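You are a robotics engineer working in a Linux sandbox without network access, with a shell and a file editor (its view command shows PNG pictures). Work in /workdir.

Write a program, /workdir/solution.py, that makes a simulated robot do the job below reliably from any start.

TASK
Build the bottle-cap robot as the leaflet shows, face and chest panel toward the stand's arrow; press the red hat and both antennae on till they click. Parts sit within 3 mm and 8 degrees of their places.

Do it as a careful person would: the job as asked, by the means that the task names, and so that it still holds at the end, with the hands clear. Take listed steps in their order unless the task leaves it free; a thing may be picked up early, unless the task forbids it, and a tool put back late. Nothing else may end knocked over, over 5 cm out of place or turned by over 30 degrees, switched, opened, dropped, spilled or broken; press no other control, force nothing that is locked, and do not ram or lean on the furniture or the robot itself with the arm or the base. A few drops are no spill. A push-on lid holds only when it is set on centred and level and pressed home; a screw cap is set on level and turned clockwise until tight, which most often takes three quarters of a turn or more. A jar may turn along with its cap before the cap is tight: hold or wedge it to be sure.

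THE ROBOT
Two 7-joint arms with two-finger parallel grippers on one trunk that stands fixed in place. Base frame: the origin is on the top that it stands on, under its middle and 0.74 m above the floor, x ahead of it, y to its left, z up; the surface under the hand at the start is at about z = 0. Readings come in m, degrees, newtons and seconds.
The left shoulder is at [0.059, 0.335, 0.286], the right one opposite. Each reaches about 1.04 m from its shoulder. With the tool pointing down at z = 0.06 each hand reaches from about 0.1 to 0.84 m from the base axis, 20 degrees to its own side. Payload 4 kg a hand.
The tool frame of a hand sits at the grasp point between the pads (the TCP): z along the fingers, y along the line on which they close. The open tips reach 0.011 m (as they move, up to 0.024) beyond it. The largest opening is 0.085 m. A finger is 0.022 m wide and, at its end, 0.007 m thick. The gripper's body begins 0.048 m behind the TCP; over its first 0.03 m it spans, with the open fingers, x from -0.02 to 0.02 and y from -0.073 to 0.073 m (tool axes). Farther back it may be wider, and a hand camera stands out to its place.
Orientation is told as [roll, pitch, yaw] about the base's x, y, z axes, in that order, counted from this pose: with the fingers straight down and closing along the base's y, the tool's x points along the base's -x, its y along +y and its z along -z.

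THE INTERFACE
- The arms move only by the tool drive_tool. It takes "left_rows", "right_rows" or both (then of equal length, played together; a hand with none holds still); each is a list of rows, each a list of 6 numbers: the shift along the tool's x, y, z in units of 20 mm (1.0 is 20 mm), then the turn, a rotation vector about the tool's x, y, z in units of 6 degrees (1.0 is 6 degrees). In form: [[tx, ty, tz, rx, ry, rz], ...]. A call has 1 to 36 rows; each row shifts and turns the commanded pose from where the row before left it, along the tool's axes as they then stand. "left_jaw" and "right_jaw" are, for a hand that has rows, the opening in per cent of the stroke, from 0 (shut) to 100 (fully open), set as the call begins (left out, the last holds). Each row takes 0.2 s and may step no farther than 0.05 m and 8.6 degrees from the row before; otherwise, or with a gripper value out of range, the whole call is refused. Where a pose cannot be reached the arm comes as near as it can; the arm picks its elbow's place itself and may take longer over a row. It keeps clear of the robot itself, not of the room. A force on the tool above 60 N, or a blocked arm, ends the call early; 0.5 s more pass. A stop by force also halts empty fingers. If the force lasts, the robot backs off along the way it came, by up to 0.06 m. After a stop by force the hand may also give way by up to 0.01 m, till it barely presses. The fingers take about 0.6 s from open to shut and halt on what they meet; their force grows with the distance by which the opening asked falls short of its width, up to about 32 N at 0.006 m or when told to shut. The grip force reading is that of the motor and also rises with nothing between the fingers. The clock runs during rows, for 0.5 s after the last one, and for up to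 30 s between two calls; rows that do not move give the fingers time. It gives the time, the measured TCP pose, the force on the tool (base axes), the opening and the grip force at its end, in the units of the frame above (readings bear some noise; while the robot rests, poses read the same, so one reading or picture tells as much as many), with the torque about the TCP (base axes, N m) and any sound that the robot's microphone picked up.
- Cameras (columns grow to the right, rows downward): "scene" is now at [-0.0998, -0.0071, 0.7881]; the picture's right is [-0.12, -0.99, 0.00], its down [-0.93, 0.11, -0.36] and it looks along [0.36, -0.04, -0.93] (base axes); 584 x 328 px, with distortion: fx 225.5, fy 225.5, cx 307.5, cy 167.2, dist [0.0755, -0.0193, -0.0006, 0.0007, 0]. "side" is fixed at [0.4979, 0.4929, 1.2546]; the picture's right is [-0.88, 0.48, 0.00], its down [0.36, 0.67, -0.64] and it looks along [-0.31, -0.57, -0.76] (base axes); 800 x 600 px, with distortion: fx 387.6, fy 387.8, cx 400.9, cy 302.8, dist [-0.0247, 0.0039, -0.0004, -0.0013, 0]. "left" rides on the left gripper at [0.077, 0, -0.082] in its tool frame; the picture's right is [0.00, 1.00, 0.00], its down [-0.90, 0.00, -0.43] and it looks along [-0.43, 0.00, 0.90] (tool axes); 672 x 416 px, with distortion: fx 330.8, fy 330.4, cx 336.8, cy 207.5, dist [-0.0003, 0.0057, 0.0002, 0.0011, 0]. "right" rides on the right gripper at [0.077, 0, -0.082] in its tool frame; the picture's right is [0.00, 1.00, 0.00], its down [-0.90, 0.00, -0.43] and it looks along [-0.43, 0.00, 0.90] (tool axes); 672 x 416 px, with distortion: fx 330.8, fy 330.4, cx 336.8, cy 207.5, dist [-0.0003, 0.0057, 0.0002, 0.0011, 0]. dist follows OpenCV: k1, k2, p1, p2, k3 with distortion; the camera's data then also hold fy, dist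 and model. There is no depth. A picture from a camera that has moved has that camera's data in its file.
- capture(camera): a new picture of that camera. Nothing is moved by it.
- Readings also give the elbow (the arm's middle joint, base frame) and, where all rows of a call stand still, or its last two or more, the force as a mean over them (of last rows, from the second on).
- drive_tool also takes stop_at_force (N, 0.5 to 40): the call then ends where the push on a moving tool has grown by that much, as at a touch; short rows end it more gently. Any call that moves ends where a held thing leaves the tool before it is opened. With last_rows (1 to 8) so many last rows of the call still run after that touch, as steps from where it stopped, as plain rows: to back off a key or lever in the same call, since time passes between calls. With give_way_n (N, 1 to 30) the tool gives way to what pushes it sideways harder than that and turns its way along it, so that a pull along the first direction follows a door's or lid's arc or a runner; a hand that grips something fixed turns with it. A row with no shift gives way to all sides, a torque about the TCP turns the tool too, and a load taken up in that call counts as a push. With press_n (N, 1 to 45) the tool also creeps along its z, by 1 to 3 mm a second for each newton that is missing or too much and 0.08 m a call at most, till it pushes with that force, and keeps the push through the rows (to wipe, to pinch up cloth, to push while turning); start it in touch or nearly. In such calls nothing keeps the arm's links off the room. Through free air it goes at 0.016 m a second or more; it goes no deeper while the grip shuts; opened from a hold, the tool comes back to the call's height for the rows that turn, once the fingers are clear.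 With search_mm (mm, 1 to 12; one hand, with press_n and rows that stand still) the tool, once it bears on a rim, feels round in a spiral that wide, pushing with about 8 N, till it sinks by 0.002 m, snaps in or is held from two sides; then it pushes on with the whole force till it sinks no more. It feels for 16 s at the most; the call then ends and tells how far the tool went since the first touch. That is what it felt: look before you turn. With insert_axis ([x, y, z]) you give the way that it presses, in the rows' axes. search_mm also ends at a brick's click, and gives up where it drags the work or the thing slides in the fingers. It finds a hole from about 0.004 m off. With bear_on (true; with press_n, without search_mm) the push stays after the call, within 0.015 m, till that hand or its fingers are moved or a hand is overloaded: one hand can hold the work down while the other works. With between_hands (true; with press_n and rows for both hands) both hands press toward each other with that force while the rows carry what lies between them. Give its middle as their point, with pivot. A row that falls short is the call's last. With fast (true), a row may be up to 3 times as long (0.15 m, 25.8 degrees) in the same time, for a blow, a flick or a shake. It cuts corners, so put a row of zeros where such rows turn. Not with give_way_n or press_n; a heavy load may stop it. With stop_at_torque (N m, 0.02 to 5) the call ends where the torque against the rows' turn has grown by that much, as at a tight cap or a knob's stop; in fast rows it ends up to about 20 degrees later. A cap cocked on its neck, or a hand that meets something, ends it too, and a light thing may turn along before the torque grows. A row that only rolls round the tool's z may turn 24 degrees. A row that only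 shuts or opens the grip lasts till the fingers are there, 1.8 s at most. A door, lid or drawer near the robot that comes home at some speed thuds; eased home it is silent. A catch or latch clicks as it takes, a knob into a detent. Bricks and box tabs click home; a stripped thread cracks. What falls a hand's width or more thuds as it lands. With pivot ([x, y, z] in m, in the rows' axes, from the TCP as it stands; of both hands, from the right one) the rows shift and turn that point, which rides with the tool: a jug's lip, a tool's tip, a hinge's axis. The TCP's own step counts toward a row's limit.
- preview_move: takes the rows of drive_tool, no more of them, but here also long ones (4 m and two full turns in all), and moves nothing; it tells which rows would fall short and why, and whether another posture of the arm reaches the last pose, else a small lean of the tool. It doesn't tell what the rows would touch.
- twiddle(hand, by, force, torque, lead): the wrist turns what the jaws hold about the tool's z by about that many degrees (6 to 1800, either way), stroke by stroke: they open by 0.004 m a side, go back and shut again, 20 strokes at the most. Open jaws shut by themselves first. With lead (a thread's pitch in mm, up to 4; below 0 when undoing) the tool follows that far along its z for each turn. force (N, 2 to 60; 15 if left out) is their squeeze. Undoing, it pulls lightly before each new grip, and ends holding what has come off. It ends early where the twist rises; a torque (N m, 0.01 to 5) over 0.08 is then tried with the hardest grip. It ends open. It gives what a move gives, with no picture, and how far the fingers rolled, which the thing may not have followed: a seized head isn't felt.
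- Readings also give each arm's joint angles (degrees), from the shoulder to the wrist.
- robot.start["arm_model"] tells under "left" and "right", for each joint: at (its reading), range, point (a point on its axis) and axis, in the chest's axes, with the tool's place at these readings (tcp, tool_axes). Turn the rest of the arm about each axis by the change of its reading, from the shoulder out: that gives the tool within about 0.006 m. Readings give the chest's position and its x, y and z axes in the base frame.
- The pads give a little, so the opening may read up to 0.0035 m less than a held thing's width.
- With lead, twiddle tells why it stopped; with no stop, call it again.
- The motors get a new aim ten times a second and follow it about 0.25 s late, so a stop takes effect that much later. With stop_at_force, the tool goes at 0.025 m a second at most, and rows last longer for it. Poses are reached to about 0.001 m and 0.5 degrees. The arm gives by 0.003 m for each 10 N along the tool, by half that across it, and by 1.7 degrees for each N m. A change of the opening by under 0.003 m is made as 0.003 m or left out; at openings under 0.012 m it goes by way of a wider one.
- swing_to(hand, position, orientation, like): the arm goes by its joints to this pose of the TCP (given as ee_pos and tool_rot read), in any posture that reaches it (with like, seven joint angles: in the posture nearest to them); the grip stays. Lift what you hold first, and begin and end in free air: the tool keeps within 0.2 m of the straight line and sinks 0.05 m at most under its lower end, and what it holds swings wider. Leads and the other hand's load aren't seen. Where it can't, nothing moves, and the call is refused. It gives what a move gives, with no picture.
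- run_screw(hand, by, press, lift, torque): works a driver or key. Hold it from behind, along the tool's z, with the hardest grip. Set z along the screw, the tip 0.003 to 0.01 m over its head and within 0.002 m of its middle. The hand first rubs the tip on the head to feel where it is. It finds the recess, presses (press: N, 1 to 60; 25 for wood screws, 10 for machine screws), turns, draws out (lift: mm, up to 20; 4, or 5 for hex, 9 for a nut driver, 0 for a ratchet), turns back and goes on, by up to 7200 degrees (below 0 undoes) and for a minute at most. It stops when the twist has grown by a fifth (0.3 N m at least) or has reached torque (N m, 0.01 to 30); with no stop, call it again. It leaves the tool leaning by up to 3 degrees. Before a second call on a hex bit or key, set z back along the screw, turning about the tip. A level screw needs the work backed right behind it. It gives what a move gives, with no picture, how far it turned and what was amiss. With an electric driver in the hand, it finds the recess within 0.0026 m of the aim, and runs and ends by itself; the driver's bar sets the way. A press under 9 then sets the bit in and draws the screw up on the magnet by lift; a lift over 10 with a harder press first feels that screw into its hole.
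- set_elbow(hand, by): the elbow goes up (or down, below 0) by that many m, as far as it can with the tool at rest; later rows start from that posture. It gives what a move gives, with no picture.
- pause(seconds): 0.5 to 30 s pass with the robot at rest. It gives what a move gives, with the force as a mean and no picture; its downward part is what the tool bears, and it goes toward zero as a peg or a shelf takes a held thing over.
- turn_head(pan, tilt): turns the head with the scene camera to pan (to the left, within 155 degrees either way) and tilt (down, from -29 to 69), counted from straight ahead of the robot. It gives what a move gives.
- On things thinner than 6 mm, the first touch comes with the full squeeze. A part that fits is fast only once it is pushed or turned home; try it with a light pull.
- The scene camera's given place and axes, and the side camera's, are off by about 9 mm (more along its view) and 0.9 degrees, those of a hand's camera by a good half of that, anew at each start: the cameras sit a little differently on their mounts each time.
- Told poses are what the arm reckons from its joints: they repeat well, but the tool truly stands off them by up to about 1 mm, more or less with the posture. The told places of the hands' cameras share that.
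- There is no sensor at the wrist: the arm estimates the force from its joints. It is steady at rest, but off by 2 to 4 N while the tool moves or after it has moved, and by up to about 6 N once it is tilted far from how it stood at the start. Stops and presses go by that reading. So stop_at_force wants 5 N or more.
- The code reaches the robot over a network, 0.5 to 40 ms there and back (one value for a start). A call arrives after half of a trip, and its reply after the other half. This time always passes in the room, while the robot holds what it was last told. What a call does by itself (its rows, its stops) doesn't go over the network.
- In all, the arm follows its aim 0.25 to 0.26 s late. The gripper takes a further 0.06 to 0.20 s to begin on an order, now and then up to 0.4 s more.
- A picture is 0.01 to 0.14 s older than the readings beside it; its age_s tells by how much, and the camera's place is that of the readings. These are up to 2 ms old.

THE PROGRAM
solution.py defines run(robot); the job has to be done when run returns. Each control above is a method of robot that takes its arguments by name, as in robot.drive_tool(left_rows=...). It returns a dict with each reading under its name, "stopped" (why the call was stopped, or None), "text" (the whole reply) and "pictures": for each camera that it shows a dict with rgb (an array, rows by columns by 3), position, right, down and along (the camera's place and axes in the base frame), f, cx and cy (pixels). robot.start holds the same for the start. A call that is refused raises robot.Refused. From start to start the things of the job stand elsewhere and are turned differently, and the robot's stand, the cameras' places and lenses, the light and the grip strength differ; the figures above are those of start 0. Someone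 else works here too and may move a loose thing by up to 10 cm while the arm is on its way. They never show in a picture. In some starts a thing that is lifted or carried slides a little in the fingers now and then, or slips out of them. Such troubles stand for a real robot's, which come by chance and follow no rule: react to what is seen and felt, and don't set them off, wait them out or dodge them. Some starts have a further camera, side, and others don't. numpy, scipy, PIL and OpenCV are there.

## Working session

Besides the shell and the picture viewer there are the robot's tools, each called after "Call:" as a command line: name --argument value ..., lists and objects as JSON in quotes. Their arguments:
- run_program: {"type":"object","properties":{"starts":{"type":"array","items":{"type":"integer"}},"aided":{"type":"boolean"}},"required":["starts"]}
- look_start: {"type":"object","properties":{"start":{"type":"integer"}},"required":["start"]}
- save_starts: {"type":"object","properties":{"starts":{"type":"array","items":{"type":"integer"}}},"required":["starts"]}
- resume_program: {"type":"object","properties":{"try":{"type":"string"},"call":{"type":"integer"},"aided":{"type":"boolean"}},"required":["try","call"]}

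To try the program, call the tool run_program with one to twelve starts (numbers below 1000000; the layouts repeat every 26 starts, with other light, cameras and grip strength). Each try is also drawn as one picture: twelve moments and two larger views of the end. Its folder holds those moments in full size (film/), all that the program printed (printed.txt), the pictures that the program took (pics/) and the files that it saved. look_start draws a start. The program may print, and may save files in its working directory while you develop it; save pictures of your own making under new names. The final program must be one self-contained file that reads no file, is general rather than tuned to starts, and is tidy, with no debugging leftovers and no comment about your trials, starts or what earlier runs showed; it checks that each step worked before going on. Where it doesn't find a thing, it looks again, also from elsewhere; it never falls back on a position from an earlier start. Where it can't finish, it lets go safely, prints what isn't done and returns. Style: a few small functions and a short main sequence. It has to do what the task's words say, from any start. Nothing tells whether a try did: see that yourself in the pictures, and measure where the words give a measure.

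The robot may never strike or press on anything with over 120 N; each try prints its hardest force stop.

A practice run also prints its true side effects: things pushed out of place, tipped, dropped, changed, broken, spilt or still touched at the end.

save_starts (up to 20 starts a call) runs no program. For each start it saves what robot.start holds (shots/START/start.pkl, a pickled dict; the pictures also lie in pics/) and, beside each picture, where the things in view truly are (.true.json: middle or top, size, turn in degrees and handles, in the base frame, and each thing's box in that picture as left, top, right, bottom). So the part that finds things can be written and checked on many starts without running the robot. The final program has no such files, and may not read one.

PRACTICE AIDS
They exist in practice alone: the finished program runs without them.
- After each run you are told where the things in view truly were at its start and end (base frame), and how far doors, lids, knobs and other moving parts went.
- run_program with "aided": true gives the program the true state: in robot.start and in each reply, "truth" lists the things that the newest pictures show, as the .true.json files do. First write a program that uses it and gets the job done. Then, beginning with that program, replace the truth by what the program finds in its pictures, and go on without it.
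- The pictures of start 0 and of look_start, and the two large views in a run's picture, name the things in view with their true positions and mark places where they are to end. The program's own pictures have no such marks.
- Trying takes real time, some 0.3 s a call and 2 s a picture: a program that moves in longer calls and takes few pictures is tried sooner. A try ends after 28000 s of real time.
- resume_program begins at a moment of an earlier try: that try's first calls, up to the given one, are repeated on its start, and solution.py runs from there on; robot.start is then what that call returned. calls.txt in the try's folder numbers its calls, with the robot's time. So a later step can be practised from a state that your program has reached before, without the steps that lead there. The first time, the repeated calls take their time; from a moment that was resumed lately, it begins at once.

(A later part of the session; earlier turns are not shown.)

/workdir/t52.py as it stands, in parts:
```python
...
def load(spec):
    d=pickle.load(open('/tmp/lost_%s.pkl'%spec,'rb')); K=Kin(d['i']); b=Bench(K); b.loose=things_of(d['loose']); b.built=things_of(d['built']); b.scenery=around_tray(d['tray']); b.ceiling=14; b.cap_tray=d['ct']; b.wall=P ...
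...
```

View /workdir/runs/025_start65/film.png

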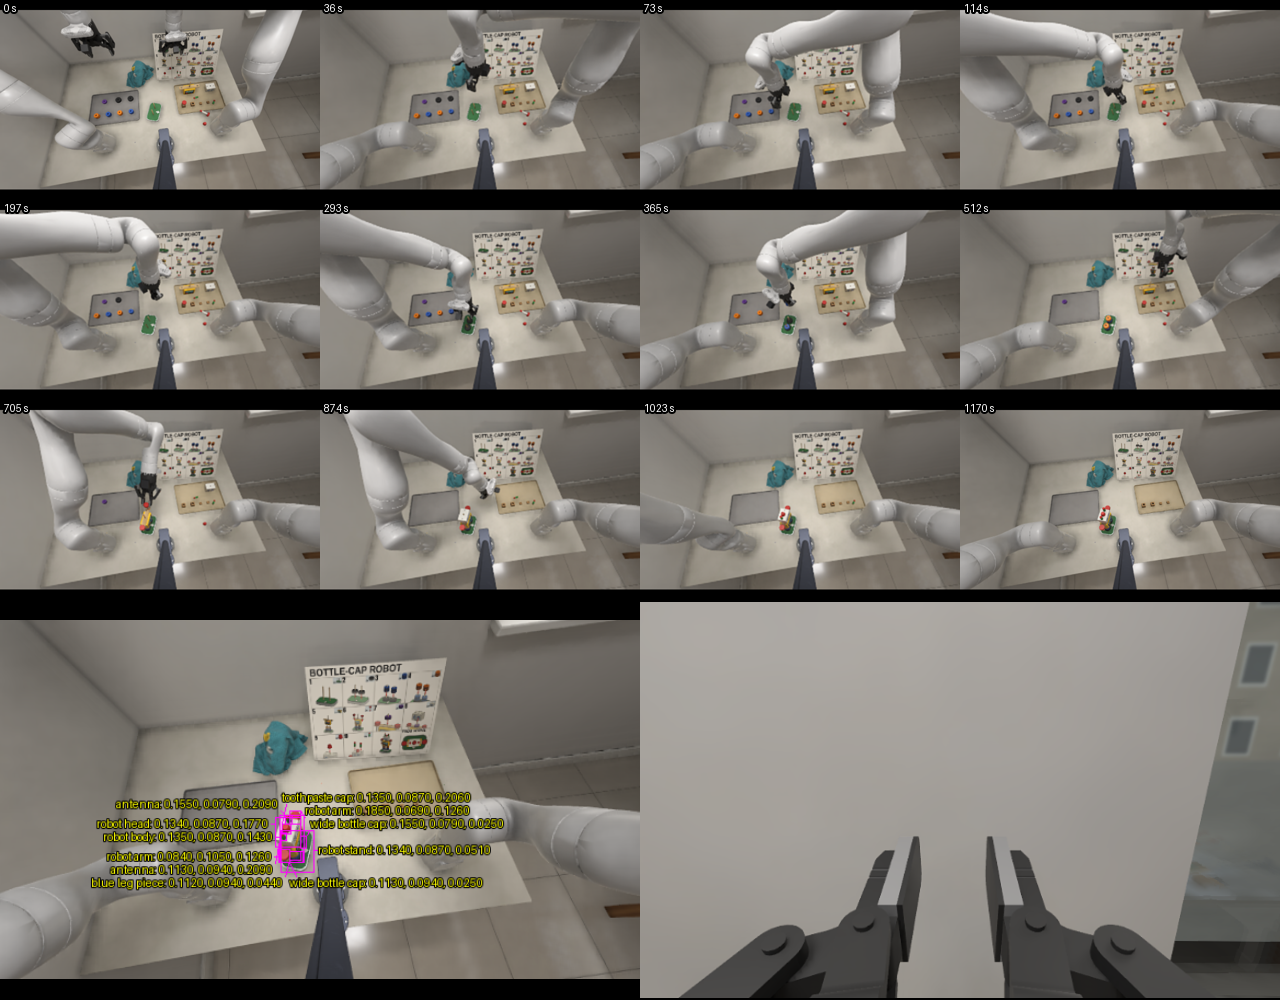

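```bash
cd /workdir; cat > t55.py <<'E'
import pickle,glob,numpy as np,re
np.set_printoptions(suppress=True,precision=2,linewidth=200)
for f in sorted(glob.glob('runs/0[12]*/log.pkl')):
    try: tr=pickle.load(open(f,'rb'))['trace']
    except Exception as e: continue
    last={}; zmax=0
    for i,(n,k,r) in enumerate(tr):
        if 'left_ee_pos' not in r: continue
        for s in ('left','right'):
            q=np.array(r[s+'_joint angles']); zmax=max(zmax,r[s+'_ee_pos'][2])
            if s in last and n=='swing_to' and k['hand']==s and (q[5]*last[s][5]<0 or abs(q[5])<6 or r[s+'_ee_pos'][2]>1.0):
                print(f[5:17],i+1,s,last[s],q,r[s+'_ee_pos'],r[s+'_force'],r['chest position'],(r['stopped'] or '')[:50])
            last[s]=q
E
python t55.py | cut -c1-220; python - <<'E'
import pickle,numpy as np
tr=pickle.load(open('/workdir/runs/025_start65/log.pkl','rb'))['trace']
for i in range(615,640):
    r=tr[i][2]
    if 'chest position' in r: print(i+1,r['time'],r['chest position'],r['chest axes'][2],r['right_force'])
E
```

```text
010_start0/l 4 right [ -4.8  -1.7 -23.1 104.1   6.3  29.   71.2] [  1.1 -24.    1.  123.    0.1 -20.    0.3] [0.5031, -0.3299, 0.6803] [1.5, -5.5, 2.7] [0.0001, 0.0001, 0.2857] 
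010_start0/l 15 left [ 31.   -6.9   1.1 109.9   0.2  26.6   0.2] [  0.1 -24.1   0.4 122.9   1.  -19.7  -0.6] [0.5029, 0.3298, 0.6797] [4.5, -5.6, 2.1] [0.0001, 0.0001, 0.2857] 
010_start0/l 16 right [  1.1 -24.    1.  123.    0.1 -20.    0.4] [ 27.7  -7.   -1.8 110.2  -1.1  26.1   1.3] [0.4876, -0.0829, 0.4349] [0.7, -2.7, 1.8] [0.0001, 0.0001, 0.2857] 
010_start0/l 52 right [ 26.5  -0.5   1.2 112.9  -1.   17.  -66.9] [  0.1 -24.    0.4 123.1   0.9 -20.2  -0.9] [0.503, -0.3302, 0.6804] [1.1, -5.2, 2.5] [0.0001, 0.0001, 0.2857] 
010_start0/l 53 left [  0.2 -24.1   0.4 122.9   1.  -19.6  -0.6] [ 15.7  -4.2  -6.2 118.6  -3.1  14.9 -64.4] [0.5153, 0.1401, 0.3788] [0.1, -1.5, 3.0] [0.0001, 0.0001, 0.2857] 
010_start0/l 160 left [ 19.5  -0.2   2.9 102.8  -3.8  32.4  74.1] [  0.6 -24.1   0.7 123.1   0.5 -20.   -0.1] [0.5025, 0.3299, 0.6806] [4.4, -6.3, 3.8] [0.0001, 0.0001, 0.2857] 
010_start0/l 162 right [  0.1 -24.    0.4 123.1   0.9 -20.2  -0.9] [ 32.3   3.8  -0.3 104.9   1.8  20.7  17.6] [0.5372, -0.0276, 0.4084] [0.1, -2.7, 1.8] [0.0001, 0.0001, 0.2857] 
010_start0/l 335 right [ 36.8  -6.   -0.1 117.7   7.1  16.6 -40.5] [ -0.3 -24.    0.1 123.1   0.8 -20.1  -0.8] [0.5029, -0.3305, 0.68] [1.6, -5.2, 3.0] [0.0001, 0.0001, 0.2857] 
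010_start0/l 337 left [  0.6 -24.    0.7 123.1   0.5 -20.1  -0.1] [ 33.8   5.4  -3.7 108.5   1.1  15.3   3.3] [0.5095, -0.0137, 0.3811] [1.0, 1.6, 3.9] [0.0001, 0.0001, 0.2857] 
010_start0/l 376 left [ 25.3  -6.5   1.5 113.1   0.1  23.1  74.1] [  0.4 -24.1   0.5 122.9   0.4 -19.7  -0.3] [0.5028, 0.3297, 0.6799] [2.7, -6.2, 2.2] [0.0001, 0.0001, 0.2857] 
010_start0/l 378 right [ -0.3 -24.    0.  123.1   0.7 -20.2  -0.8] [ -5.5  -8.    1.7 125.6   0.3  21.5  -1.9] [0.4803, -0.3819, 0.3237] [2.1, -2.1, 0.1] [0.0001, 0.0001, 0.2857] 
010_start0/l 434 right [ 22.6  -3.2   2.9 102.2   2.7  18.4  27.1] [  0.4 -24.1   0.3 122.8  -0.5 -19.6   0.6] [0.5033, -0.3299, 0.6801] [0.9, -4.9, 3.6] [0.0001, 0.0001, 0.2857] 
010_start0/l 435 left [  0.5 -24.1   0.5 123.    0.4 -19.7  -0.2] [ 19.7  -2.5  -2.5 107.9   0.   24.  -17.3] [0.5439, 0.1303, 0.4263] [0.9, 0.4, 3.3] [0.0001, 0.0001, 0.2857] 
010_start1/l 4 right [ 18.5   1.   37.4 100.9 -11.8  34.2 -72.4] [  0.3 -24.1   0.3 123.   -0.3 -19.8   0.2] [0.5028, -0.3301, 0.6802] [1.7, -2.4, 3.5] [0.0001, -0.0001, 0.2859] 
010_start1/l 15 left [ 30.9  -6.9   1.2 110.   -0.5  26.5   1. ] [  1.  -24.1   0.9 123.1   0.3 -20.    0.2] [0.5029, 0.3297, 0.6803] [0.7, -0.5, 1.2] [0.0001, -0.0001, 0.2859] 
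010_start1/l 16 right [  0.3 -24.1   0.4 123.   -0.2 -19.8   0.2] [ 27.7  -6.9  -1.7 109.9  -1.9  26.7   1.9] [0.4871, -0.0824, 0.4355] [0.0, -0.1, 1.3] [0.0001, -0.0001, 0.2859] 
010_start1/l 49 right [ 16.4  -7.7   3.4 124.5  -1.   12.8 -66.1] [ -0.7 -23.9  -0.1 123.1   1.9 -20.4  -1.7] [0.5035, -0.3299, 0.6801] [-1.7, -0.4, 2.3] [0.0001, -0.0001, 0.2859] 
010_start1/l 50 left [  0.9 -24.    0.9 123.1   0.2 -20.    0.2] [ 24.2   6.2  -5.  101.    1.2  22.2 -69.1] [0.5706, 0.0468, 0.415] [0.2, -1.0, 0.6] [0.0001, -0.0001, 0.2859] 
010_start1/l 276 left [ 37.8   6.9   3.9 100.1  -1.7  21.8 -23.4] [  0.4 -24.1   0.7 122.9   1.7 -19.5  -1.2] [0.503, 0.3301, 0.6798] [-1.1, -2.2, -0.7] [0.0001, -0.0001, 0.2859] 
010_start1/l 278 right [ -0.6 -23.9   0.  123.2   2.  -20.5  -1.7] [ -4.8  -4.9   3.1 115.8   3.1  18.4  50.1] [0.5527, -0.4028, 0.3971] [0.1, -0.4, 3.5] [0.0001, -0.0001, 0.2859] 
010_start1/l 354 right [-23.5 -12.5 -23.9 128.5  74.5  -9.7 -61.9] [  0.3   0.5 -13.8 116.   39.   25.7 -33.3] [0.5507, -0.2919, 0.3483] [0.3, 0.3, 2.2] [0.0001, -0.0001, 0.2859] 
010_start1/l 465 right [ 15.2 -10.8   4.2 118.2   2.7  22.  -57.6] [ -0.4 -24.    0.1 123.1   1.2 -20.2  -1.1] [0.5028, -0.3299, 0.6798] [-2.3, 0.2, 2.3] [0.0001, -0.0001, 0.2859] 
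010_start1/l 467 left [  0.1 -23.9   0.5 123.2   1.4 -20.4  -1.2] [ 17.1   7.   -0.8 109.5   1.2  11.3  76.4] [0.6089, 0.1527, 0.3726] [-0.4, -0.5, 1.5] [0.0001, -0.0001, 0.2859] 
010_start1/l 497 left [ 37.   16.3  12.2 129.1  -6.6  10.6  48.2] [ 33.   27.3   4.6 134.2  22.2 -31.2  22.5] [0.4871, 0.0297, 0.1561] [0.7, 0.1, 0.1] [0.0001, -0.0001, 0.2859] 
010_start4/l 4 right [ -9.1  -0.1  13.8 100.3  -6.3  31.  -67.4] [  0.2 -24.1   0.4 123.2   0.6 -20.3  -0.5] [0.5025, -0.3301, 0.6801] [0.0, 0.9, -1.4] [0.0001, -0.0, 0.2857] 
010_start4/l 15 left [ 30.9  -6.8   1.  109.8   0.   26.7   0.4] [ -0.3 -24.    0.2 123.1   0.9 -20.2  -0.8] [0.5029, 0.331, 0.6802] [0.9, -2.3, 1.0] [0.0001, -0.0, 0.2857] 
010_start4/l 16 right [  0.2 -24.    0.4 123.1   0.6 -20.2  -0.5] [ 28.5  -6.9  -1.  110.1  -0.7  26.3   0.8] [0.4888, -0.0843, 0.4354] [0.8, -0.9, 0.5] [0.0001, -0.0, 0.2857] 
010_start4/l 49 right [ 17.4 -12.8   3.6 128.2   2.9  14.2 -69.3] [ -0.8 -24.   -0.3 123.    0.8 -19.9  -1. ] [0.5031, -0.3301, 0.6802] [0.7, 2.4, -1.6] [0.0001, -0.0, 0.2857] 
010_start4/l 50 left [ -0.3 -24.    0.1 123.1   0.9 -20.2  -0.8] [ 27.6   5.9  -4.7 101.6   1.3  22.2 -69.4] [0.5518, 0.0219, 0.412] [1.0, 0.0, 0.9] [0.0001, -0.0, 0.2857] 
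010_start4/l 164 left [ 32.5   8.2   0.8  95.8  -1.9  25.6 -42.7] [  1.  -24.1   1.2 123.    0.9 -19.9  -0.2] [0.5025, 0.3305, 0.6813] [1.4, -1.2, 2.6] [0.0001, -0.0, 0.2857] 
010_start4/l 165 right [ -0.8 -24.   -0.3 123.    0.8 -20.   -1.1] [ 20.2 -10.7  -0.2 116.6  -0.1  23.7  16.6] [0.4931, -0.1672, 0.4157] [0.7, -0.5, -0.6] [0.0001, -0.0, 0.2857] 
010_start4/l 236 right [-17.8 -16.3   0.4 124.4   0.8  28.9 -26.6] [ -0.1 -24.    0.  123.    0.  -20.    0.1] [0.5031, -0.3301, 0.6803] [-0.6, 2.6, -1.8] [0.0001, -0.0, 0.2857] 
010_start4/l 237 left [  0.5 -24.    0.6 123.    0.4 -20.   -0.1] [ 22.9  -2.1  -2.6 110.8  -0.6  20.6 -16.4] [0.5293, 0.1033, 0.409] [-0.1, 0.7, 0.7] [0.0001, -0.0, 0.2857] 
010_start4/l 270 left [ 37.1  -6.    1.9 116.6  -5.   23.9  67.3] [  0.6 -24.1   0.7 122.9   0.6 -19.8  -0.2] [0.503, 0.3298, 0.681] [1.0, -1.5, 0.9] [0.0001, -0.0, 0.2857] 
010_start4/l 271 right [ -0.2 -24.    0.  123.    0.  -20.    0. ] [-11.6 -10.5   1.4 120.7   0.2  19.   16.3] [0.5067, -0.4322, 0.3949] [1.0, 3.1, -0.4] [0.0001, -0.0, 0.2857] 
010_start4/l 300 right [-42.6 -12.9  -1.4 124.    1.1  25.8 -53.7] [ -1.4 -24.   -0.7 122.9   1.3 -20.   -1.9] [0.5031, -0.33, 0.6804] [1.2, 3.6, -1.3] [0.0001, -0.0, 0.2857] 
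010_start4/l 301 left [  0.6 -24.1   0.7 122.9   0.6 -19.8  -0.2] [ 12.8  -9.4  -1.6 120.4  -0.5  18.5 -15.7] [0.5084, 0.2125, 0.3921] [1.3, -1.0, 1.6] [0.0001, -0.0, 0.2857] 
011_start0/l 4 right [ -4.8  -1.7 -23.1 104.1   6.3  29.   71.2] [  1.1 -24.    1.  123.    0.1 -20.    0.3] [0.5031, -0.3299, 0.6803] [1.5, -5.5, 2.7] [0.0001, 0.0001, 0.2857] 
011_start0/l 15 left [ 30.9  -7.    1.1 110.2   0.   26.1   0.3] [  1.2 -24.1   1.2 123.1   0.4 -19.9   0. ] [0.5027, 0.3304, 0.6806] [4.3, -5.5, 2.1] [0.0001, 0.0001, 0.2857] 
011_start0/l 16 right [  1.1 -24.    1.  123.    0.1 -20.    0.4] [ 27.   -7.   -2.5 110.3  -1.3  26.    1.6] [0.4873, -0.0822, 0.4348] [0.5, -2.3, 2.0] [0.0001, 0.0001, 0.2857] 
011_start0/l 52 right [ 26.4  -0.5   1.  112.8  -0.5  17.2 -67.8] [  0.  -24.1   0.4 122.8   1.5 -19.5  -1.4] [0.503, -0.3297, 0.6804] [1.5, -4.4, 2.1] [0.0001, 0.0001, 0.2857] 
011_start0/l 53 left [  1.2 -24.1   1.1 123.1   0.4 -20.    0.1] [ 15.9  -4.2  -6.  118.7  -4.3  15.  -63.4] [0.5148, 0.1389, 0.3788] [-0.4, -0.8, 0.7] [0.0001, 0.0001, 0.2857] 
011_start0/l 159 left [ 27.5  -2.8   7.3 109.6   0.7  22.6  77.5] [ -0.4 -24.1  -0.2 122.9  -0.2 -19.8   0. ] [0.5026, 0.3299, 0.68] [3.5, -5.4, 2.9] [0.0001, 0.0001, 0.2857] 
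011_start0/l 161 right [ -0.1 -24.    0.3 122.8   1.4 -19.6  -1.4] [ 33.3   2.9   0.3 108.7   0.1  17.9   2.4] [0.5226, -0.0284, 0.3934] [1.2, -2.6, 2.1] [0.0001, 0.0001, 0.2857] 
011_start0/l 266 right [ 26.8  -0.6   1.7 105.7  -0.6  24.3  42.7] [  0.5 -24.2   0.5 122.9   0.3 -19.6   0.2] [0.5026, -0.3297, 0.6804] [2.3, -4.9, 2.9] [0.0001, 0.0001, 0.2857] 
011_start0/l 268 left [ -0.4 -24.1  -0.2 122.9  -0.2 -19.8   0. ] [ -2.3  -6.1   1.4 132.9  -4.4  10.1  -2.9] [0.4784, 0.3513, 0.2904] [1.2, -1.2, 3.6] [0.0001, 0.0001, 0.2857] 
011_start0/l 305 left [ 31.4  -0.2   6.3 109.8  -3.2  26.6  -8.3] [  1.  -24.1   1.1 122.8   0.8 -19.7  -0.4] [0.5031, 0.3301, 0.6807] [3.5, -7.3, 2.6] [0.0001, 0.0001, 0.2857] 
011_start0/l 307 right [  0.3 -24.1   0.3 122.9  -0.2 -19.7   0.1] [ 18.8  -4.6  -4.  120.8   4.   18.7 -69.2] [0.4923, -0.1536, 0.348] [-0.2, -2.8, 2.2] [0.0001, 0.0001, 0.2857] 
011_start0/l 343 right [ 37.6  -5.9   0.5 117.6   9.3  16.7 -42.4] [  0.1 -24.    0.4 123.1   1.  -20.2  -0.6] [0.5031, -0.3304, 0.6801] [1.4, -4.9, 3.3] [0.0001, 0.0001, 0.2857] 
011_start0/l 345 left [  1.  -24.2   1.1 123.    0.8 -19.6  -0.4] [ 35.    5.4  -3.  108.2   1.3  15.8  -0.8] [0.5072, -0.0173, 0.3824] [0.6, -0.2, 0.8] [0.0001, 0.0001, 0.2857] 
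011_start0/l 459 left [ 29.5  -8.9   1.3 114.7   0.4  23.4  -5.7] [  0.  -24.1   0.3 123.1   1.1 -20.1  -0.9] [0.5027, 0.3304, 0.6802] [3.4, -4.0, 3.0] [0.0001, 0.0001, 0.2857] 
011_start0/l 461 right [  0.1 -24.    0.4 123.1   0.9 -20.2  -0.6] [ -1.1 -11.   -0.2 127.5  -0.9  13.1 -43. ] [0.4993, -0.3337, 0.3608] [0.3, -3.3, 1.1] [0.0001, 0.0001, 0.2857] 
011_start0/l 542 right [ 22.8  -5.5   1.  105.6   6.5  17.7  18.4] [  0.4 -24.1   0.5 123.1   0.3 -20.1  -0.1] [0.5023, -0.33, 0.6806] [1.6, -5.1, 3.0] [0.0001, 0.0001, 0.2857] 
011_start0/l 600 left [ 22.5  -6.1   1.  108.2  -0.4  27.2  76.1] [  1.2 -24.1   0.7 122.8  -1.7 -19.6   1.9] [0.5033, 0.3294, 0.6807] [3.7, -6.0, 2.5] [0.0001, 0.0001, 0.2857] 
011_start0/l 602 right [  0.3 -24.    0.4 123.1   0.3 -20.1   0. ] [-26.4   2.1   8.2 130.8 -20.   18.   -2.6] [0.4101, -0.5297, 0.2261] [1.4, -0.8, 0.6] [0.0001, 0.0001, 0.2857] 
011_start0/l 650 right [ 14.   -2.9   4.  103.8 -10.9  20.7  41.2] [  1.  -24.1   0.9 123.    0.3 -20.   -0.1] [0.5028, -0.3295, 0.68] [1.9, -5.5, 1.9] [0.0001, 0.0001, 0.2857] 
011_start1/l 4 right [ 17.2   0.9  36.2 100.9 -12.1  34.2 -72. ] [ -1.2 -24.1  -0.6 122.9   0.9 -19.7  -1.4] [0.5028, -0.3305, 0.6803] [-0.1, -1.0, 2.6] [0.0001, -0.0001, 0.2859] 
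011_start1/l 15 left [ 30.7  -6.9   0.7 110.2   0.4  26.1  -0.1] [  1.4 -24.2   1.2 122.8  -0.2 -19.4   0.7] [0.5027, 0.33, 0.6807] [0.1, -0.8, 1.1] [0.0001, -0.0001, 0.2859] 
011_start1/l 16 right [ -1.3 -24.   -0.8 122.9   0.8 -19.7  -1.4] [ 28.1  -6.9  -1.4 110.2   0.1  26.1  -0.3] [0.4892, -0.0854, 0.4353] [1.2, 0.6, 1.0] [0.0001, -0.0001, 0.2859] 
011_start1/l 49 right [ 15.4  -7.7   2.4 124.5  -1.2  12.8 -65.7] [ -0.5 -24.1   0.  122.9   0.9 -19.9  -0.7] [0.5029, -0.3305, 0.6804] [-0.5, -0.8, 3.5] [0.0001, -0.0001, 0.2859] 
011_start1/l 50 left [  1.3 -24.1   1.1 122.8  -0.3 -19.4   0.7] [ 24.5   6.1  -4.8 101.    0.8  22.5 -68.7] [0.5695, 0.0462, 0.4151] [-0.3, -0.1, -1.6] [0.0001, -0.0001, 0.2859] 
011_start1/l 279 left [ 35.9   6.9   1.6 100.2   0.3  21.7 -25. ] [  0.5 -24.1   0.8 122.8   1.3 -19.6  -1.1] [0.5033, 0.3302, 0.6801] [0.5, -0.9, -1.7] [0.0001, -0.0001, 0.2859] 
011_start1/l 281 right [ -0.4 -24.    0.  122.9   0.9 -19.9  -0.8] [ -3.5  -5.1   4.7 116.    1.   18.4  52.1] [0.5518, -0.4017, 0.3975] [2.3, 0.0, 1.4] [0.0001, -0.0001, 0.2859] 
011_start1/l 319 right [ 13.8 -15.1  -1.1 125.3   0.7  17.3  -9.8] [  0.8 -24.1   0.8 122.9   0.2 -19.7   0. ] [0.5029, -0.3302, 0.68] [-2.0, -0.3, 1.2] [0.0001, -0.0001, 0.2859] 
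011_start1/l 321 left [  0.5 -24.1   0.8 122.8   1.3 -19.5  -1.1] [ 37.4  19.6   0.1  78.3   0.9  31.6 -49. ] [0.6098, -0.0886, 0.4412] [-1.2, -1.2, 1.0] [0.0001, -0.0001, 0.2859] 
011_start1/l 356 left [ 27.8  11.8  -1.8  82.9   0.5  34.5 -50.6] [  0.2 -24.1   0.2 123.   -0.7 -19.8   1. ] [0.5028, 0.3297, 0.6801] [-0.4, -0.9, 0.9] [0.0001, -0.0001, 0.2859] 
011_start1/l 358 right [  0.8 -24.1   0.8 122.9   0.2 -19.7   0. ] [-47.4  10.6   4.  125.9 -32.6  17.6 -81.6] [0.3753, -0.6423, 0.2026] [0.8, -1.0, 1.4] [0.0001, -0.0001, 0.2859] 
011_start1/l 407 right [-16.5   4.    2.2 115.8 -16.7  31.2  67.8] [  1.1 -24.1   1.  123.    0.4 -19.9   0.3] [0.5026, -0.33, 0.6807] [-0.5, -1.9, 3.4] [0.0001, -0.0001, 0.2859] 
011_start4/l 4 right [ -9.1  -0.1  13.8 100.4  -6.4  30.8 -66.8] [ -0.7 -24.1  -0.3 122.9   0.2 -19.8  -0.3] [0.5029, -0.3303, 0.6802] [0.5, 0.4, -1.8] [0.0001, -0.0, 0.2857] 
011_start4/l 15 left [ 29.3  -6.8  -0.9 109.8   0.6  26.7  -0.5] [  1.2 -24.1   1.1 122.9   0.5 -19.6   0.1] [0.5027, 0.3301, 0.6802] [0.7, -2.2, 1.2] [0.0001, -0.0, 0.2857] 
011_start4/l 16 right [ -0.6 -24.   -0.3 122.9   0.2 -19.8  -0.3] [ 27.4  -6.9  -1.8 109.9  -1.4  26.6   1.3] [0.4883, -0.0848, 0.4355] [1.5, -0.7, 1.5] [0.0001, -0.0, 0.2857] 
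011_start4/l 49 right [ 16.9 -12.9   3.6 128.3  -0.5  13.9 -65.9] [  1.1 -24.1   1.2 123.    0.8 -19.9  -0.4] [0.5033, -0.3303, 0.6797] [0.2, 2.7, -2.3] [0.0001, -0.0, 0.2857] 
011_start4/l 50 left [  1.2 -24.1   1.1 122.9   0.5 -19.6   0.1] [ 29.7   5.6  -3.  102.    1.6  21.9 -69.5] [0.5485, 0.0191, 0.4126] [1.4, -0.2, 0.8] [0.0001, -0.0, 0.2857] 
011_start4/l 239 left [ 37.4   5.5   2.7 102.7  -2.1  20.9  -2.2] [  0.5 -24.1   0.6 122.9   0.6 -19.7  -0.2] [0.5022, 0.3298, 0.6806] [-1.0, -2.0, 0.7] [0.0001, -0.0, 0.2857] 
011_start4/l 241 right [  1.1 -24.1   1.2 123.    0.8 -19.8  -0.4] [ 31.9   6.7  -4.2 110.5   4.4  11.9  -1.4] [0.5215, 0.001, 0.365] [0.2, 0.3, 1.2] [0.0001, -0.0, 0.2857] 
011_start4/l 408 right [ 28.2  -6.5   0.4 117.3  10.5  19.6   8.6] [  1.8 -24.1   1.4 122.9  -0.5 -19.5   1. ] [0.5028, -0.33, 0.6798] [-0.1, 3.5, -2.5] [0.0001, -0.0, 0.2857] 
011_start4/l 410 left [  0.4 -24.1   0.5 122.9   0.5 -19.7  -0.2] [ 49.6  21.2   1.5 136.6  -1.3  22.2 -44.2] [0.2394, 0.1261, 0.0773] [1.5, -0.6, 0.4] [0.0001, -0.0, 0.2857] 
011_start4/l 445 left [31.1  6.4  0.8 91.7 -0.3 31.6 67.5] [  0.8 -24.    0.7 123.   -0.2 -19.9   0.5] [0.5031, 0.3299, 0.6798] [1.4, -2.1, 0.7] [0.0001, -0.0, 0.2857] 
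011_start4/l 447 right [  1.8 -24.2   1.5 122.9  -0.4 -19.5   1. ] [-16.5  -8.1   1.6 124.   -0.8  13.6 -25.1] [0.5003, -0.4716, 0.3681] [0.5, 1.8, -1.0] [0.0001, -0.0, 0.2857] 
011_start4/l 653 right [ 26.7  -7.1   2.6 108.9   8.5  25.1 -36.9] [  0.1 -24.    0.5 122.9   1.  -20.   -0.8] [0.5033, -0.3301, 0.6806] [0.8, 4.7, -2.2] [0.0001, -0.0, 0.2857] 
011_start4/l 655 left [  0.7 -24.1   0.6 123.   -0.3 -19.8   0.5] [31.6  4.7 -3.2 94.9  0.1 29.5 47.2] [0.5392, -0.0035, 0.4574] [1.2, -0.5, 2.2] [0.0001, -0.0, 0.2857] 
011_start4/l 669 left [37.3  4.5  2.5 94.3 -0.7 30.3 47.9] [ -0.1 -24.    0.2 123.    0.3 -20.   -0.1] [0.5032, 0.3305, 0.6806] [0.1, -2.0, 1.5] [0.0001, -0.0, 0.2857] 
011_start4/l 673 right [  8.4 -25.   13.7 133.3  10.3 -29.9  -4.1] [ 23.8 -16.1   7.8 124.5   6.1  20.5  -2.6] [0.4711, -0.2245, 0.3955] [0.9, -0.1, -0.8] [0.0001, -0.0, 0.2857] 
011_start4/l 678 right [ 17.1 -15.2  -1.1 118.9  -0.1  25.8   0.8] [  0.7 -24.1   0.8 122.7   0.9 -19.4  -0.7] [0.503, -0.3294, 0.681] [-0.6, 1.6, -2.0] [0.0001, -0.0, 0.2857] 
012_start1/l 4 right [ 17.2   1.   36.1 100.8 -11.7  34.3 -72.3] [  0.2 -24.    0.4 123.1   0.8 -20.1  -0.8] [0.5031, -0.3301, 0.6795] [-0.2, -0.5, 3.0] [0.0001, -0.0001, 0.2859] 
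< truncated lines 86-170 >
...24.1   0.8 122.9   1.  -19.5  -0.4] [0.5026, -0.3296, 0.6802] [0.5, 3.0, -2.7] [0.0, -0.0, 0.2859] 
012_start7/l 15 left [ 29.2  -6.9  -0.8 110.1   0.3  26.2  -0.3] [  0.6 -24.1   0.7 122.9   0.5 -19.6  -0.4] [0.5029, 0.3296, 0.6805] [0.1, 0.7, 0.0] [0.0, -0.0, 0.2859] 
012_start7/l 16 right [  0.9 -24.1   1.1 122.9   1.2 -19.5  -0.5] [ 27.9  -7.   -1.2 110.1  -1.7  26.5   2. ] [0.4881, -0.0852, 0.4348] [-0.6, 0.6, 0.0] [0.0, -0.0, 0.2859] 
012_start7/l 52 right [ 27.6  -0.4   0.5 113.1  -1.   16.7 -67.2] [  0.3 -24.1   0.5 122.8   1.1 -19.4  -0.9] [0.5031, -0.3297, 0.6801] [1.5, 3.0, -2.8] [0.0, -0.0, 0.2859] 
012_start7/l 53 left [  0.6 -24.1   0.7 122.8   0.6 -19.6  -0.4] [ 17.7  -5.1  -4.3 119.8  -2.4  14.8 -65.4] [0.5085, 0.1434, 0.3761] [-0.3, -1.1, 1.0] [0.0, -0.0, 0.2859] 
012_start7/l 139 left [ 30.3  -5.8   0.8 122.2  -0.9  13.3 -11.8] [  0.5 -24.1   0.4 122.9  -0.7 -19.7   0.8] [0.503, 0.3304, 0.6805] [-0.3, -0.7, -0.5] [0.0, -0.0, 0.2859] 
012_start7/l 141 right [  0.5 -24.    0.8 123.3   1.3 -20.5  -0.9] [ 29.6   6.5  -4.4 107.6   3.   15.2  -4.8] [0.537, -0.0123, 0.3793] [-0.4, -0.4, -0.3] [0.0, -0.0, 0.2859] 
012_start7/l 190 right [ 20.7  -7.2   2.9 109.   -1.4  25.3  11. ] [  2.2 -24.1   1.7 123.   -0.8 -19.7   1.4] [0.503, -0.3295, 0.6799] [1.7, 1.9, -2.3] [0.0, -0.0, 0.2859] 
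012_start7/l 192 left [  0.4 -24.    0.4 122.9  -0.7 -19.7   0.8] [ -9.9  16.4  -1.  141.3   0.1  21.9 115.7] [0.2976, 0.365, 0.089] [-1.2, 1.5, 0.5] [0.0, -0.0, 0.2859] 
012_start7/l 226 left [ 26.9  -7.9  -0.7 124.5   0.7  12.2   3.8] [  0.9 -24.1   0.8 122.9   0.2 -19.8   0. ] [0.5028, 0.3297, 0.6809] [0.2, -0.8, -0.8] [0.0, -0.0, 0.2859] 
012_start7/l 228 right [  2.2 -24.1   1.6 123.   -0.8 -19.7   1.5] [ 20.4  -7.1   1.5 109.2  -0.6  25.   37.4] [0.5349, -0.1653, 0.4507] [1.5, -1.6, 0.0] [0.0, -0.0, 0.2859] 
012_start7/l 266 right [ 30.1   2.2  -1.1 108.8   0.1  19.1 -70.4] [ -0.4 -23.9   0.1 123.1   2.  -20.2  -1.9] [0.5033, -0.3301, 0.6799] [1.9, 1.7, -4.1] [0.0, -0.0, 0.2859] 
012_start7/l 268 left [  0.8 -24.    0.7 123.    0.2 -19.9   0. ] [-14.8  -1.2   5.5 129.8  -8.6   7.7  83.2] [0.4867, 0.4794, 0.2865] [-1.2, 1.2, 0.1] [0.0, -0.0, 0.2859] 
012_start7/l 305 left [ 20.6   1.6   3.8 112.6  -5.3  22.2  78.5] [  0.4 -24.1   0.5 123.    0.3 -19.9  -0.1] [0.5029, 0.3299, 0.6806] [0.1, -1.2, 0.0] [0.0, -0.0, 0.2859] 
012_start7/l 307 right [ -0.5 -24.    0.1 123.    1.9 -20.1  -2. ] [ 15.7 -10.9   2.5 122.6   4.   17.8  53.1] [0.5015, -0.2323, 0.3864] [1.9, 0.5, -1.6] [0.0, -0.0, 0.2859] 
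012_start7/l 353 right [ 21.2   2.4   2.  101.6  -8.6  27.9  56.7] [  1.3 -24.1   1.  123.   -0.9 -19.9   1.1] [0.5029, -0.3299, 0.6801] [0.2, 2.5, -3.9] [0.0, -0.0, 0.2859] 
012_start7/l 355 left [  0.4 -24.    0.5 123.    0.3 -19.9   0. ] [ 36.    5.5  -1.5 108.4  -0.8  15.4  -6.6] [0.5088, -0.0171, 0.3809] [0.7, 1.7, 1.9] [0.0, -0.0, 0.2859] 
012_start7/l 415 left [ 17.9  -7.1   1.6 109.1  -0.3  25.    7.5] [  1.3 -24.    1.2 123.1  -0.3 -20.1   0.8] [0.5033, 0.3305, 0.6798] [-0.2, 0.0, -0.1] [0.0, -0.0, 0.2859] 
012_start7/l 417 right [  1.3 -24.1   1.  123.   -0.9 -19.9   1.1] [  9.6 -10.6  -0.4 129.2  -3.9  10.1 -53.1] [0.4924, -0.2484, 0.3549] [1.2, -0.3, 0.3] [0.0, -0.0, 0.2859] 
012_start7/l 441 right [  6.1 -10.4   2.9 127.   -1.6  12.7 -48.9] [ -1.  -24.   -0.3 122.9   1.5 -19.9  -1.4] [0.5031, -0.3305, 0.6809] [0.7, 2.9, -2.8] [0.0, -0.0, 0.2859] 
014_start6/l 7 right [ -0.7 -24.   -0.4 123.1  -0.1 -20.1  -0.3] [-40.5   1.2   3.3 127.6 -17.5  13.4  -9.5] [0.3979, -0.6226, 0.2676] [-0.4, -0.2, 1.4] [-0.0001, 0.0, 0.2857] 
015_start14/ 580 left [  0.3 -30.    0.2  88.    0.6  22.1  -0.5] [ 40.5  -3.1  -3.2 108.6   2.    1.7   2.1] [0.4751, -0.0684, 0.5303] [0.9, -0.7, 1.1] [-0.0002, -0.0002, 0.286] 
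015_start14/ 581 left [ 40.5  -3.1  -3.2 108.6   2.    1.7   2.1] [ 87.6  23.7  -0.4 129.   21.2 -18.1 -13.2] [0.043, -0.1982, 0.1709] [0.1, -0.6, 0.5] [-0.0002, -0.0002, 0.286] 
015_start14/ 595 left [ 75.1  24.6 -11.1 120.1  31.3  -9.3 -19.3] [ 78.6  25.9  -7.7 105.   31.   44.9   8.2] [0.2003, -0.1236, 0.1688] [-0.5, 0.0, 0.5] [-0.0002, -0.0002, 0.286] 
015_start14/ 761 left [ 73.6  37.9   0.3 100.1 -23.5  17.9 -48.2] [ 83.9  39.1   0.1 128.7 -48.  -35.9  12.7] [0.2472, -0.1568, 0.0858] [0.4, -1.5, 0.3] [-0.0002, -0.0002, 0.286] 
015_start14/ 776 left [ 76.3  38.8   0.9 127.1 -39.  -33.2  12. ] [ 59.3  36.8   0.  111.5 -34.2  10.2 -10.4] [0.3071, -0.15, 0.0727] [0.0, -0.7, -1.5] [-0.0002, -0.0002, 0.286] 
015_start16/ 686 left [ 65.8  37.8  -0.3  98.5   9.3  29.8 154.7] [ 72.4  37.4  -1.2 113.1 -22.5  -1.8  90.3] [0.2225, -0.2165, 0.0815] [1.2, 0.9, -1.2] [-0.0001, 0.0, 0.2856] 
015_start16/ 702 left [ 74.3  36.4   1.6 125.1 -36.6 -28.8  14.3] [ 76.9  33.5   0.5 112.2 -15.5  15.2  19.3] [0.1576, -0.1739, 0.0858] [0.0, 1.1, -0.5] [-0.0001, 0.0, 0.2856] 
016_start24/ 649 left [ 73.9  38.2   0.5  99.9 -25.2  17.6 -47.2] [ 84.6  39.4   0.8 128.5 -47.9 -35.9  11.8] [0.2472, -0.1575, 0.0851] [-2.0, -0.9, 0.3] [-0.0001, -0.0001, 0.2859] 
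016_start24/ 664 left [ 79.   35.8   4.5 126.1 -42.6 -28.4  14.7] [ 81.5  29.5   3.2 118.3 -16.1  10.5  26.4] [0.145, -0.1542, 0.099] [-1.2, -1.5, 0.2] [-0.0001, -0.0001, 0.2859] 
016_start8/l 594 left [ -0.1 -30.    0.1  88.   -0.5  22.    0.3] [ 39.5   6.9  -0.4 101.3  -9.2  -2.1   4.7] [0.5562, -0.0841, 0.5196] [4.0, 2.4, 2.9] [-0.0001, 0.0, 0.2859] 
016_start8/l 663 left [ 23.1  20.5 -36.2  93.5 -28.6 -20.2  44.8] [  0.5 -30.1   0.4  88.2   0.2  21.7  -0.1] [0.4205, 0.3305, 0.8708] [5.4, 3.0, 2.0] [-0.0001, 0.0, 0.2859] 
021_start26/ 649 left [ 84.   19.9   3.7 117.2  -5.6  18.   28.9] [ 85.4  29.8  -1.9 139.5   8.8 -34.3  -0.7] [0.0539, -0.1547, 0.1233] [2.2, -2.2, -0.4] [0.0001, 0.0001, 0.2859] 
021_start26/ 664 left [ 74.3  18.4 -14.3 123.5  17.4  -6.2  -8.9] [ 48.3  24.1  -6.8 101.9 -10.5  44.4 -31.9] [0.3008, -0.0861, 0.1869] [-0.2, -0.7, -0.5] [0.0001, 0.0001, 0.2859] 
022_start30/ 407 left [ 45.1  23.4  -1.  123.1  12.8  11.3 -26.3] [ 41.8  32.1  -3.2 133.   27.6 -32.3  -9.6] [0.3677, -0.0882, 0.1263] [2.4, 1.5, 0.4] [0.0001, -0.0001, 0.2859] 
022_start30/ 433 left [ 42.5  33.3  -1.8 131.5  10.7  -8.6 -59.7] [  46.9   25.6    1.9  126.1   -0.6   28.1 -100. ] [0.294, 0.0945, 0.0786] [2.2, 0.6, -0.5] [0.0001, -0.0001, 0.2859] 
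022_start34/ 561 left [ 57.7  24.7  -2.2 103.3 -18.   26.3  12.7] [ 79.6  39.   -0.2 111.8 -24.4 -17.6  16.6] [0.21, -0.2898, 0.1225] [-0.6, 0.3, -0.5] [0.0, 0.0, 0.2858] 
022_start34/ 568 left [ 85.4  37.6   6.3 105.1 -36.3  -9.   26. ] [ 63.7  23.7   2.8 100.2 -26.9  30.4  19.6] [0.2758, -0.207, 0.2301] [-1.0, -0.5, -1.3] [0.0, 0.0, 0.2858] 
022_start40/ 390 right [ 15.7  -5.1   0.1 115.1 -14.7  49.9 -72.8] [ 46.   18.2  -0.5 120.2 -16.6   2.4 -44.7] [0.4252, 0.062, 0.2111] [1.2, 0.0, 1.5] [-0.0001, 0.0, 0.2859] 
022_start40/ 391 right [ 46.   18.2  -0.5 120.2 -16.6   2.4 -44.7] [ 77.3  41.4   0.2 125.3 -23.2 -44.8 -11.9] [0.2754, 0.2324, 0.1274] [1.6, 0.1, 1.7] [-0.0001, 0.0, 0.2859] 
022_start40/ 397 right [ 37.    9.2  -1.3 106.3  -8.  -13.9  -9.4] [  0.  -29.9   0.   88.    0.8  21.9  -0.8] [0.4219, -0.3297, 0.8703] [1.6, 0.9, 2.1] [-0.0001, 0.0, 0.2859] 
022_start40/ 562 left [ 63.4  13.7  -2.7 113.3  23.2  30.2  37.7] [ 85.8  18.9  -2.2 125.5  42.5  -9.4 -34.1] [0.043, -0.1982, 0.2021] [0.1, 0.0, 0.2] [-0.0001, 0.0, 0.2859] 
022_start40/ 588 left [ 80.7  34.1  10.7 122.7  55.2 -30.  -33.6] [ 82.1  31.2   7.  111.7  46.5  13.4  -9.5] [0.2516, -0.1906, 0.1295] [-1.1, -1.2, 0.5] [-0.0001, 0.0, 0.2859] 
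022_start40/ 782 left [ 78.1  24.6  -0.6 111.8 -38.   16.7   6.1] [ 84.3  39.4   0.2 128.7 -48.2 -36.3  12.2] [0.2465, -0.156, 0.0843] [-0.8, -0.2, 0.2] [-0.0001, 0.0, 0.2859] 
022_start40/ 795 left [ 77.6  37.2   2.1 127.  -41.5 -31.4  13.3] [ 69.   38.3   0.5 110.9  -7.4  -0.3  75.5] [0.2719, -0.2112, 0.0803] [-1.0, -1.0, -0.2] [-0.0001, 0.0, 0.2859] 
022_start40/ 796 left [ 69.   38.3   0.5 110.9  -7.4  -0.3  75.5] [ 59.9  39.8  -2.8  94.1  12.7  31.9 151.5] [0.3534, -0.1636, 0.0932] [-1.0, 0.4, 1.1] [-0.0001, 0.0, 0.2859] 
022_start42/ 658 left [ 64.1  38.   -2.6  97.6  12.4  30.7 152.3] [ 72.7  37.6  -1.9 114.1 -23.6  -2.9  90.6] [0.2138, -0.2133, 0.0769] [-1.3, 0.1, 0.6] [0.0, -0.0, 0.2859] 
022_start42/ 674 left [ 77.   34.8   4.9 123.9 -41.3 -25.8  16.3] [ 79.9  31.3   2.3 114.4 -16.3  14.7  22. ] [0.1457, -0.1663, 0.0961] [-0.2, -1.4, 0.5] [0.0, -0.0, 0.2859] 
023_start40/ 62 left [ 76.9  25.   -1.6 111.5 -38.1  17.    6.1] [ 85.   39.6   1.  128.3 -48.6 -35.7  12.2] [0.2471, -0.1574, 0.0832] [-0.3, -0.9, 0.5] [-0.0001, 0.0, 0.2859] 
023_start40/ 75 left [ 77.8  37.6   2.6 126.7 -41.  -31.2  12.8] [ 68.3  39.3  -0.1 109.1  -2.    1.6  71.1] [0.275, -0.2154, 0.076] [-0.8, -0.7, 1.5] [-0.0001, 0.0, 0.2859] 
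025_start55/ 821 right [  38.5  -10.3   -3.8  106.1    7.2   32.7 -100.5] [  62.7  -13.1    1.1   99.3   18.1   -8.4 -101.9] [0.2955, 0.1349, 0.7795] [0.8, -1.3, -1.0] [-0.0, -0.0002, 0.2859] 
025_start55/ 822 right [  62.7  -13.1    1.1   99.3   18.1   -8.4 -101.9] [  78.8  -15.8   -0.2   92.7   29.2  -50.3 -104.6] [0.0076, 0.0228, 1.009] [0.4, -1.0, -1.2] [-0.0, -0.0002, 0.2859] 
025_start55/ 823 right [  78.8  -15.8   -0.2   92.7   29.2  -50.3 -104.6] [  94.8  -18.6   -0.8   86.1   38.6  -92.7 -106.4] [-0.1415, -0.2989, 1.0216] [1.9, -0.5, -1.1] [-0.0, -0.0002, 0.2859] 
025_start55/ 824 right [  94.8  -18.6   -0.8   86.1   38.6  -92.7 -106.4] [119.  -15.9  -2.8  71.7  28.2 -80.4 -30.9] [-0.0926, -0.3809, 1.1162] [1.7, -1.0, -3.3] [-0.0, -0.0002, 0.2859] 
025_start55/ 825 right [119.  -15.9  -2.8  71.7  28.2 -80.4 -30.9] [147.1 -13.2  -3.   57.5  19.1 -66.6  46.1] [-0.0069, -0.4131, 1.1944] [0.8, -0.6, -2.5] [-0.0, -0.0002, 0.2859] 
025_start55/ 827 right [143.3  -8.   -7.9  80.7  13.1 -23.3  41.4] [148.8  -2.9  -6.8 104.3   1.7  20.4  45. ] [-0.4396, -0.1032, 0.4805] [0.7, -0.2, 0.2] [-0.0, -0.0002, 0.2859] 
025_start57/ 572 left [  0.1 -30.    0.3  88.   -0.6  21.9   0.8] [ 40.6   4.7  -2.4 109.4 -23.5  -8.2   4.3] [0.5229, -0.0784, 0.4885] [1.8, -2.0, 2.0] [-0.0, -0.0001, 0.2857] 
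025_start57/ 585 left [ 78.1  37.    3.3 126.6 -41.1 -30.3  12.9] [ 37.    3.5  -0.2 107.2 -17.2  -4.    3.4] [0.5539, -0.0377, 0.5046] [1.4, -1.9, 0.0] [-0.0, -0.0001, 0.2857] 
025_start57/ 586 left [ 37.    3.5  -0.2 107.2 -17.2  -4.    3.4] [  0.1 -30.1   0.2  88.2  -0.1  21.8   0.4] [0.4211, 0.3301, 0.8698] [2.0, -0.9, 1.7] [-0.0, -0.0001, 0.2857] 
025_start65/ 425 right [ 52.9  22.6  -5.1 119.2  19.3  44.5 105.7] [ 55.5  35.3  -2.9 115.7  26.5   2.5  49.1] [0.3428, 0.1237, 0.0789] [-1.5, 0.0, 0.0] [0.0002, 0.0001, 0.2858] 
025_start65/ 426 right [ 55.5  35.3  -2.9 115.7  26.5   2.5  49.1] [ 56.5  48.2  -2.8 112.   41.6 -38.4 -14. ] [0.2784, 0.2832, 0.0959] [-0.6, -1.9, -0.6] [0.0002, 0.0001, 0.2858] 
025_start65/ 432 right [ 54.6  44.2  -5.4 112.   44.3 -34.2 -16.6] [26.2  0.  -0.7 95.  20.8 19.9 -6.6] [0.6063, -0.0935, 0.5559] [-1.7, -0.1, 0.5] [0.0002, 0.0001, 0.2858] 
025_start65/ 558 left [  0.8 -30.    0.4  88.1   0.9  21.9  -0.4] [ 36.1   1.7  -7.7 111.3   2.1  -5.6  -0.6] [0.4885, -0.0833, 0.4912] [2.5, 1.9, -0.5] [0.0002, 0.0001, 0.2858] 
025_start65/ 570 left [ 79.9  22.5  -6.7 120.2   5.5  -7.4  -1.4] [ 80.6  16.3  -1.2 107.4  12.7  31.3  -4.3] [0.166, -0.1718, 0.2376] [-0.7, 1.1, 0.7] [0.0002, 0.0001, 0.2858] 
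025_start65/ 573 left [ 77.5  23.   -0.2 108.2  32.6  22.3 -15.5] [ 74.5  35.8  -3.5 122.1  38.8 -24.9 -17. ] [0.0958, -0.2392, 0.1175] [0.0, 1.9, 1.3] [0.0002, 0.0001, 0.2858] 
025_start65/ 579 left [ 75.   35.8  -1.  126.1  37.9 -29.2 -14.9] [ 57.2  31.1  -1.4 121.   20.3  10.   39. ] [0.3144, -0.0566, 0.0754] [-1.1, 0.1, 0.2] [0.0002, 0.0001, 0.2858] 
025_start65/ 624 left [53.9 28.3 -1.4 39.2  2.4 56.1 -8.9] [ 38.8  10.9  -0.6  39.4   0.3  18.4 -22.6] [0.5308, -0.0562, 1.0131] [2.9, -0.8, -0.1] [0.0002, 0.0001, 0.2858] 
025_start65/ 625 left [ 38.8  10.9  -0.6  39.4   0.3  18.4 -22.6] [ 28.9   2.3  -3.9  39.2  -0.9  -0.5 -28. ] [0.4203, 0.0997, 1.1753] [2.9, -5.4, 0.3] [0.0002, 0.0002, 0.2858] 
025_start65/ 626 left [ 28.9   2.3  -3.9  39.2  -0.9  -0.5 -28. ] [ 31.3   0.8  -1.1  40.7  -4.3  -2.6 -27.2] [0.4029, 0.1072, 1.1839] [-11.0, -31.9, -4.0] [-0.0005, -0.0009, 0.2857] stopped (left hand): the force on the
025_start65/ 627 left [ 31.3   0.8  -1.1  40.7  -4.3  -2.6 -27.2] [ 82.  -12.9  -0.1  41.7 -22.8 -12.8  16.6] [0.1048, 0.1868, 1.2663] [3.3, -4.1, 0.5] [-0.0, -0.0, 0.2857] 
025_start65/ 628 left [ 82.  -12.9  -0.1  41.7 -22.8 -12.8  16.6] [125.9 -26.7   2.5  43.1 -39.5 -20.6  50.3] [0.1881, 0.3646, 1.2638] [4.3, -1.4, -1.4] [-0.0, -0.0, 0.2857] 
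025_start65/ 629 left [125.9 -26.7   2.5  43.1 -39.5 -20.6  50.3] [133.7  -7.5  -1.4  74.2 -17.   20.1  38.5] [-0.3479, -0.0274, 0.8478] [2.2, 0.8, 0.3] [-0.0, -0.0, 0.2857] 
025_start65/ 658 left [151.4  12.5  -1.4  99.2  17.   17.5  -0.9] [146.4   8.6  -1.8  82.1   2.4 -28.8  -8.1] [-0.4942, -0.0087, 0.8442] [3.6, -1.3, 0.4] [-0.0, -0.0, 0.2857] 
025_start65/ 659 left [146.4   8.6  -1.8  82.1   2.4 -28.8  -8.1] [136.3   1.9 -11.8  60.2  25.5  -5.  -29.5] [-0.4116, 0.0459, 1.0193] [4.2, -2.3, 1.3] [-0.0, -0.0, 0.2857] 
025_start65/ 660 left [136.3   1.9 -11.8  60.2  25.5  -5.  -29.5] [105.1 -19.7   0.1  50.6  32.6 -42.8 -11.2] [-0.0464, 0.3738, 1.2374] [4.5, -3.3, -0.2] [-0.0, -0.0, 0.2857] 
025_start65/ 661 left [105.1 -19.7   0.1  50.6  32.6 -42.8 -11.2] [ 96.8 -16.3   0.5  63.1  26.7   5.3 -10.8] [0.035, -0.0225, 1.0975] [3.3, -1.3, -0.9] [-0.0, -0.0, 0.2857] 
616 921.6 [0.0002, 0.0001, 0.2858] [0.0, 0.0, 1.0] [-1.5, -1.4, -1.2]
618 922.8 [0.0002, 0.0001, 0.2858] [0.0, 0.0, 1.0] [-1.5, -1.4, -1.2]
619 924.3 [0.0002, 0.0001, 0.2858] [0.0, 0.0, 1.0] [-1.5, -1.4, -1.3]
620 925.9 [0.0002, 0.0001, 0.2858] [0.0, 0.0, 1.0] [-1.5, -1.4, -1.3]
621 926.8 [0.0002, 0.0001, 0.2858] [0.0, 0.0, 1.0] [-1.5, -1.4, -1.3]
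622 935.2 [0.0002, 0.0001, 0.2858] [0.0, 0.0, 1.0] [-1.5, -1.5, -1.4]
623 942.7 [0.0002, 0.0001, 0.2858] [0.0, 0.0, 1.0] [-1.5, -1.5, -1.3]
624 945.4 [0.0002, 0.0001, 0.2858] [0.0, 0.0, 1.0] [-1.6, -1.6, -1.2]
625 947.1 [0.0002, 0.0002, 0.2858] [0.0001, 0.0001, 1.0] [-1.2, 0.6, -0.2]
626 948.1 [-0.0005, -0.0009, 0.2857] [-0.0016, -0.0032, 1.0] [-4.6, -11.1, -4.7]
627 968.9 [-0.0, -0.0, 0.2857] [0.0, 0.0, 1.0] [-2.8, -1.4, -1.0]
628 971.5 [-0.0, -0.0, 0.2857] [0.0, 0.0, 1.0] [-2.8, -1.3, -1.0]
629 975.2 [-0.0, -0.0, 0.2857] [0.0, 0.0, 1.0] [-2.5, -1.6, -0.6]
630 979.0 [-0.0, -0.0, 0.2857] [0.0, 0.0, 1.0] [-2.5, -1.7, -0.6]
631 982.1 [-0.0, -0.0, 0.2857] [0.0, 0.0, 1.0] [-2.4, -1.7, -0.6]
632 983.2 [-0.0, -0.0, 0.2857] [0.0, 0.0, 1.0] [-2.4, -1.6, -0.6]
633 984.3 [-0.0, -0.0, 0.2857] [0.0, 0.0, 1.0] [-2.4, -1.6, -0.6]
635 985.5 [-0.0, -0.0, 0.2857] [0.0, 0.0, 1.0] [-2.4, -1.7, -0.6]
636 986.5 [-0.0, -0.0, 0.2857] [0.0, 0.0, 1.0] [-2.4, -1.7, -0.6]
638 987.8 [-0.0, -0.0, 0.2857] [0.0, 0.0, 1.0] [-2.4, -1.6, -0.6]
639 988.8 [-0.0, -0.0, 0.2857] [0.0, 0.0, 1.0] [-2.4, -1.6, -0.6]
```

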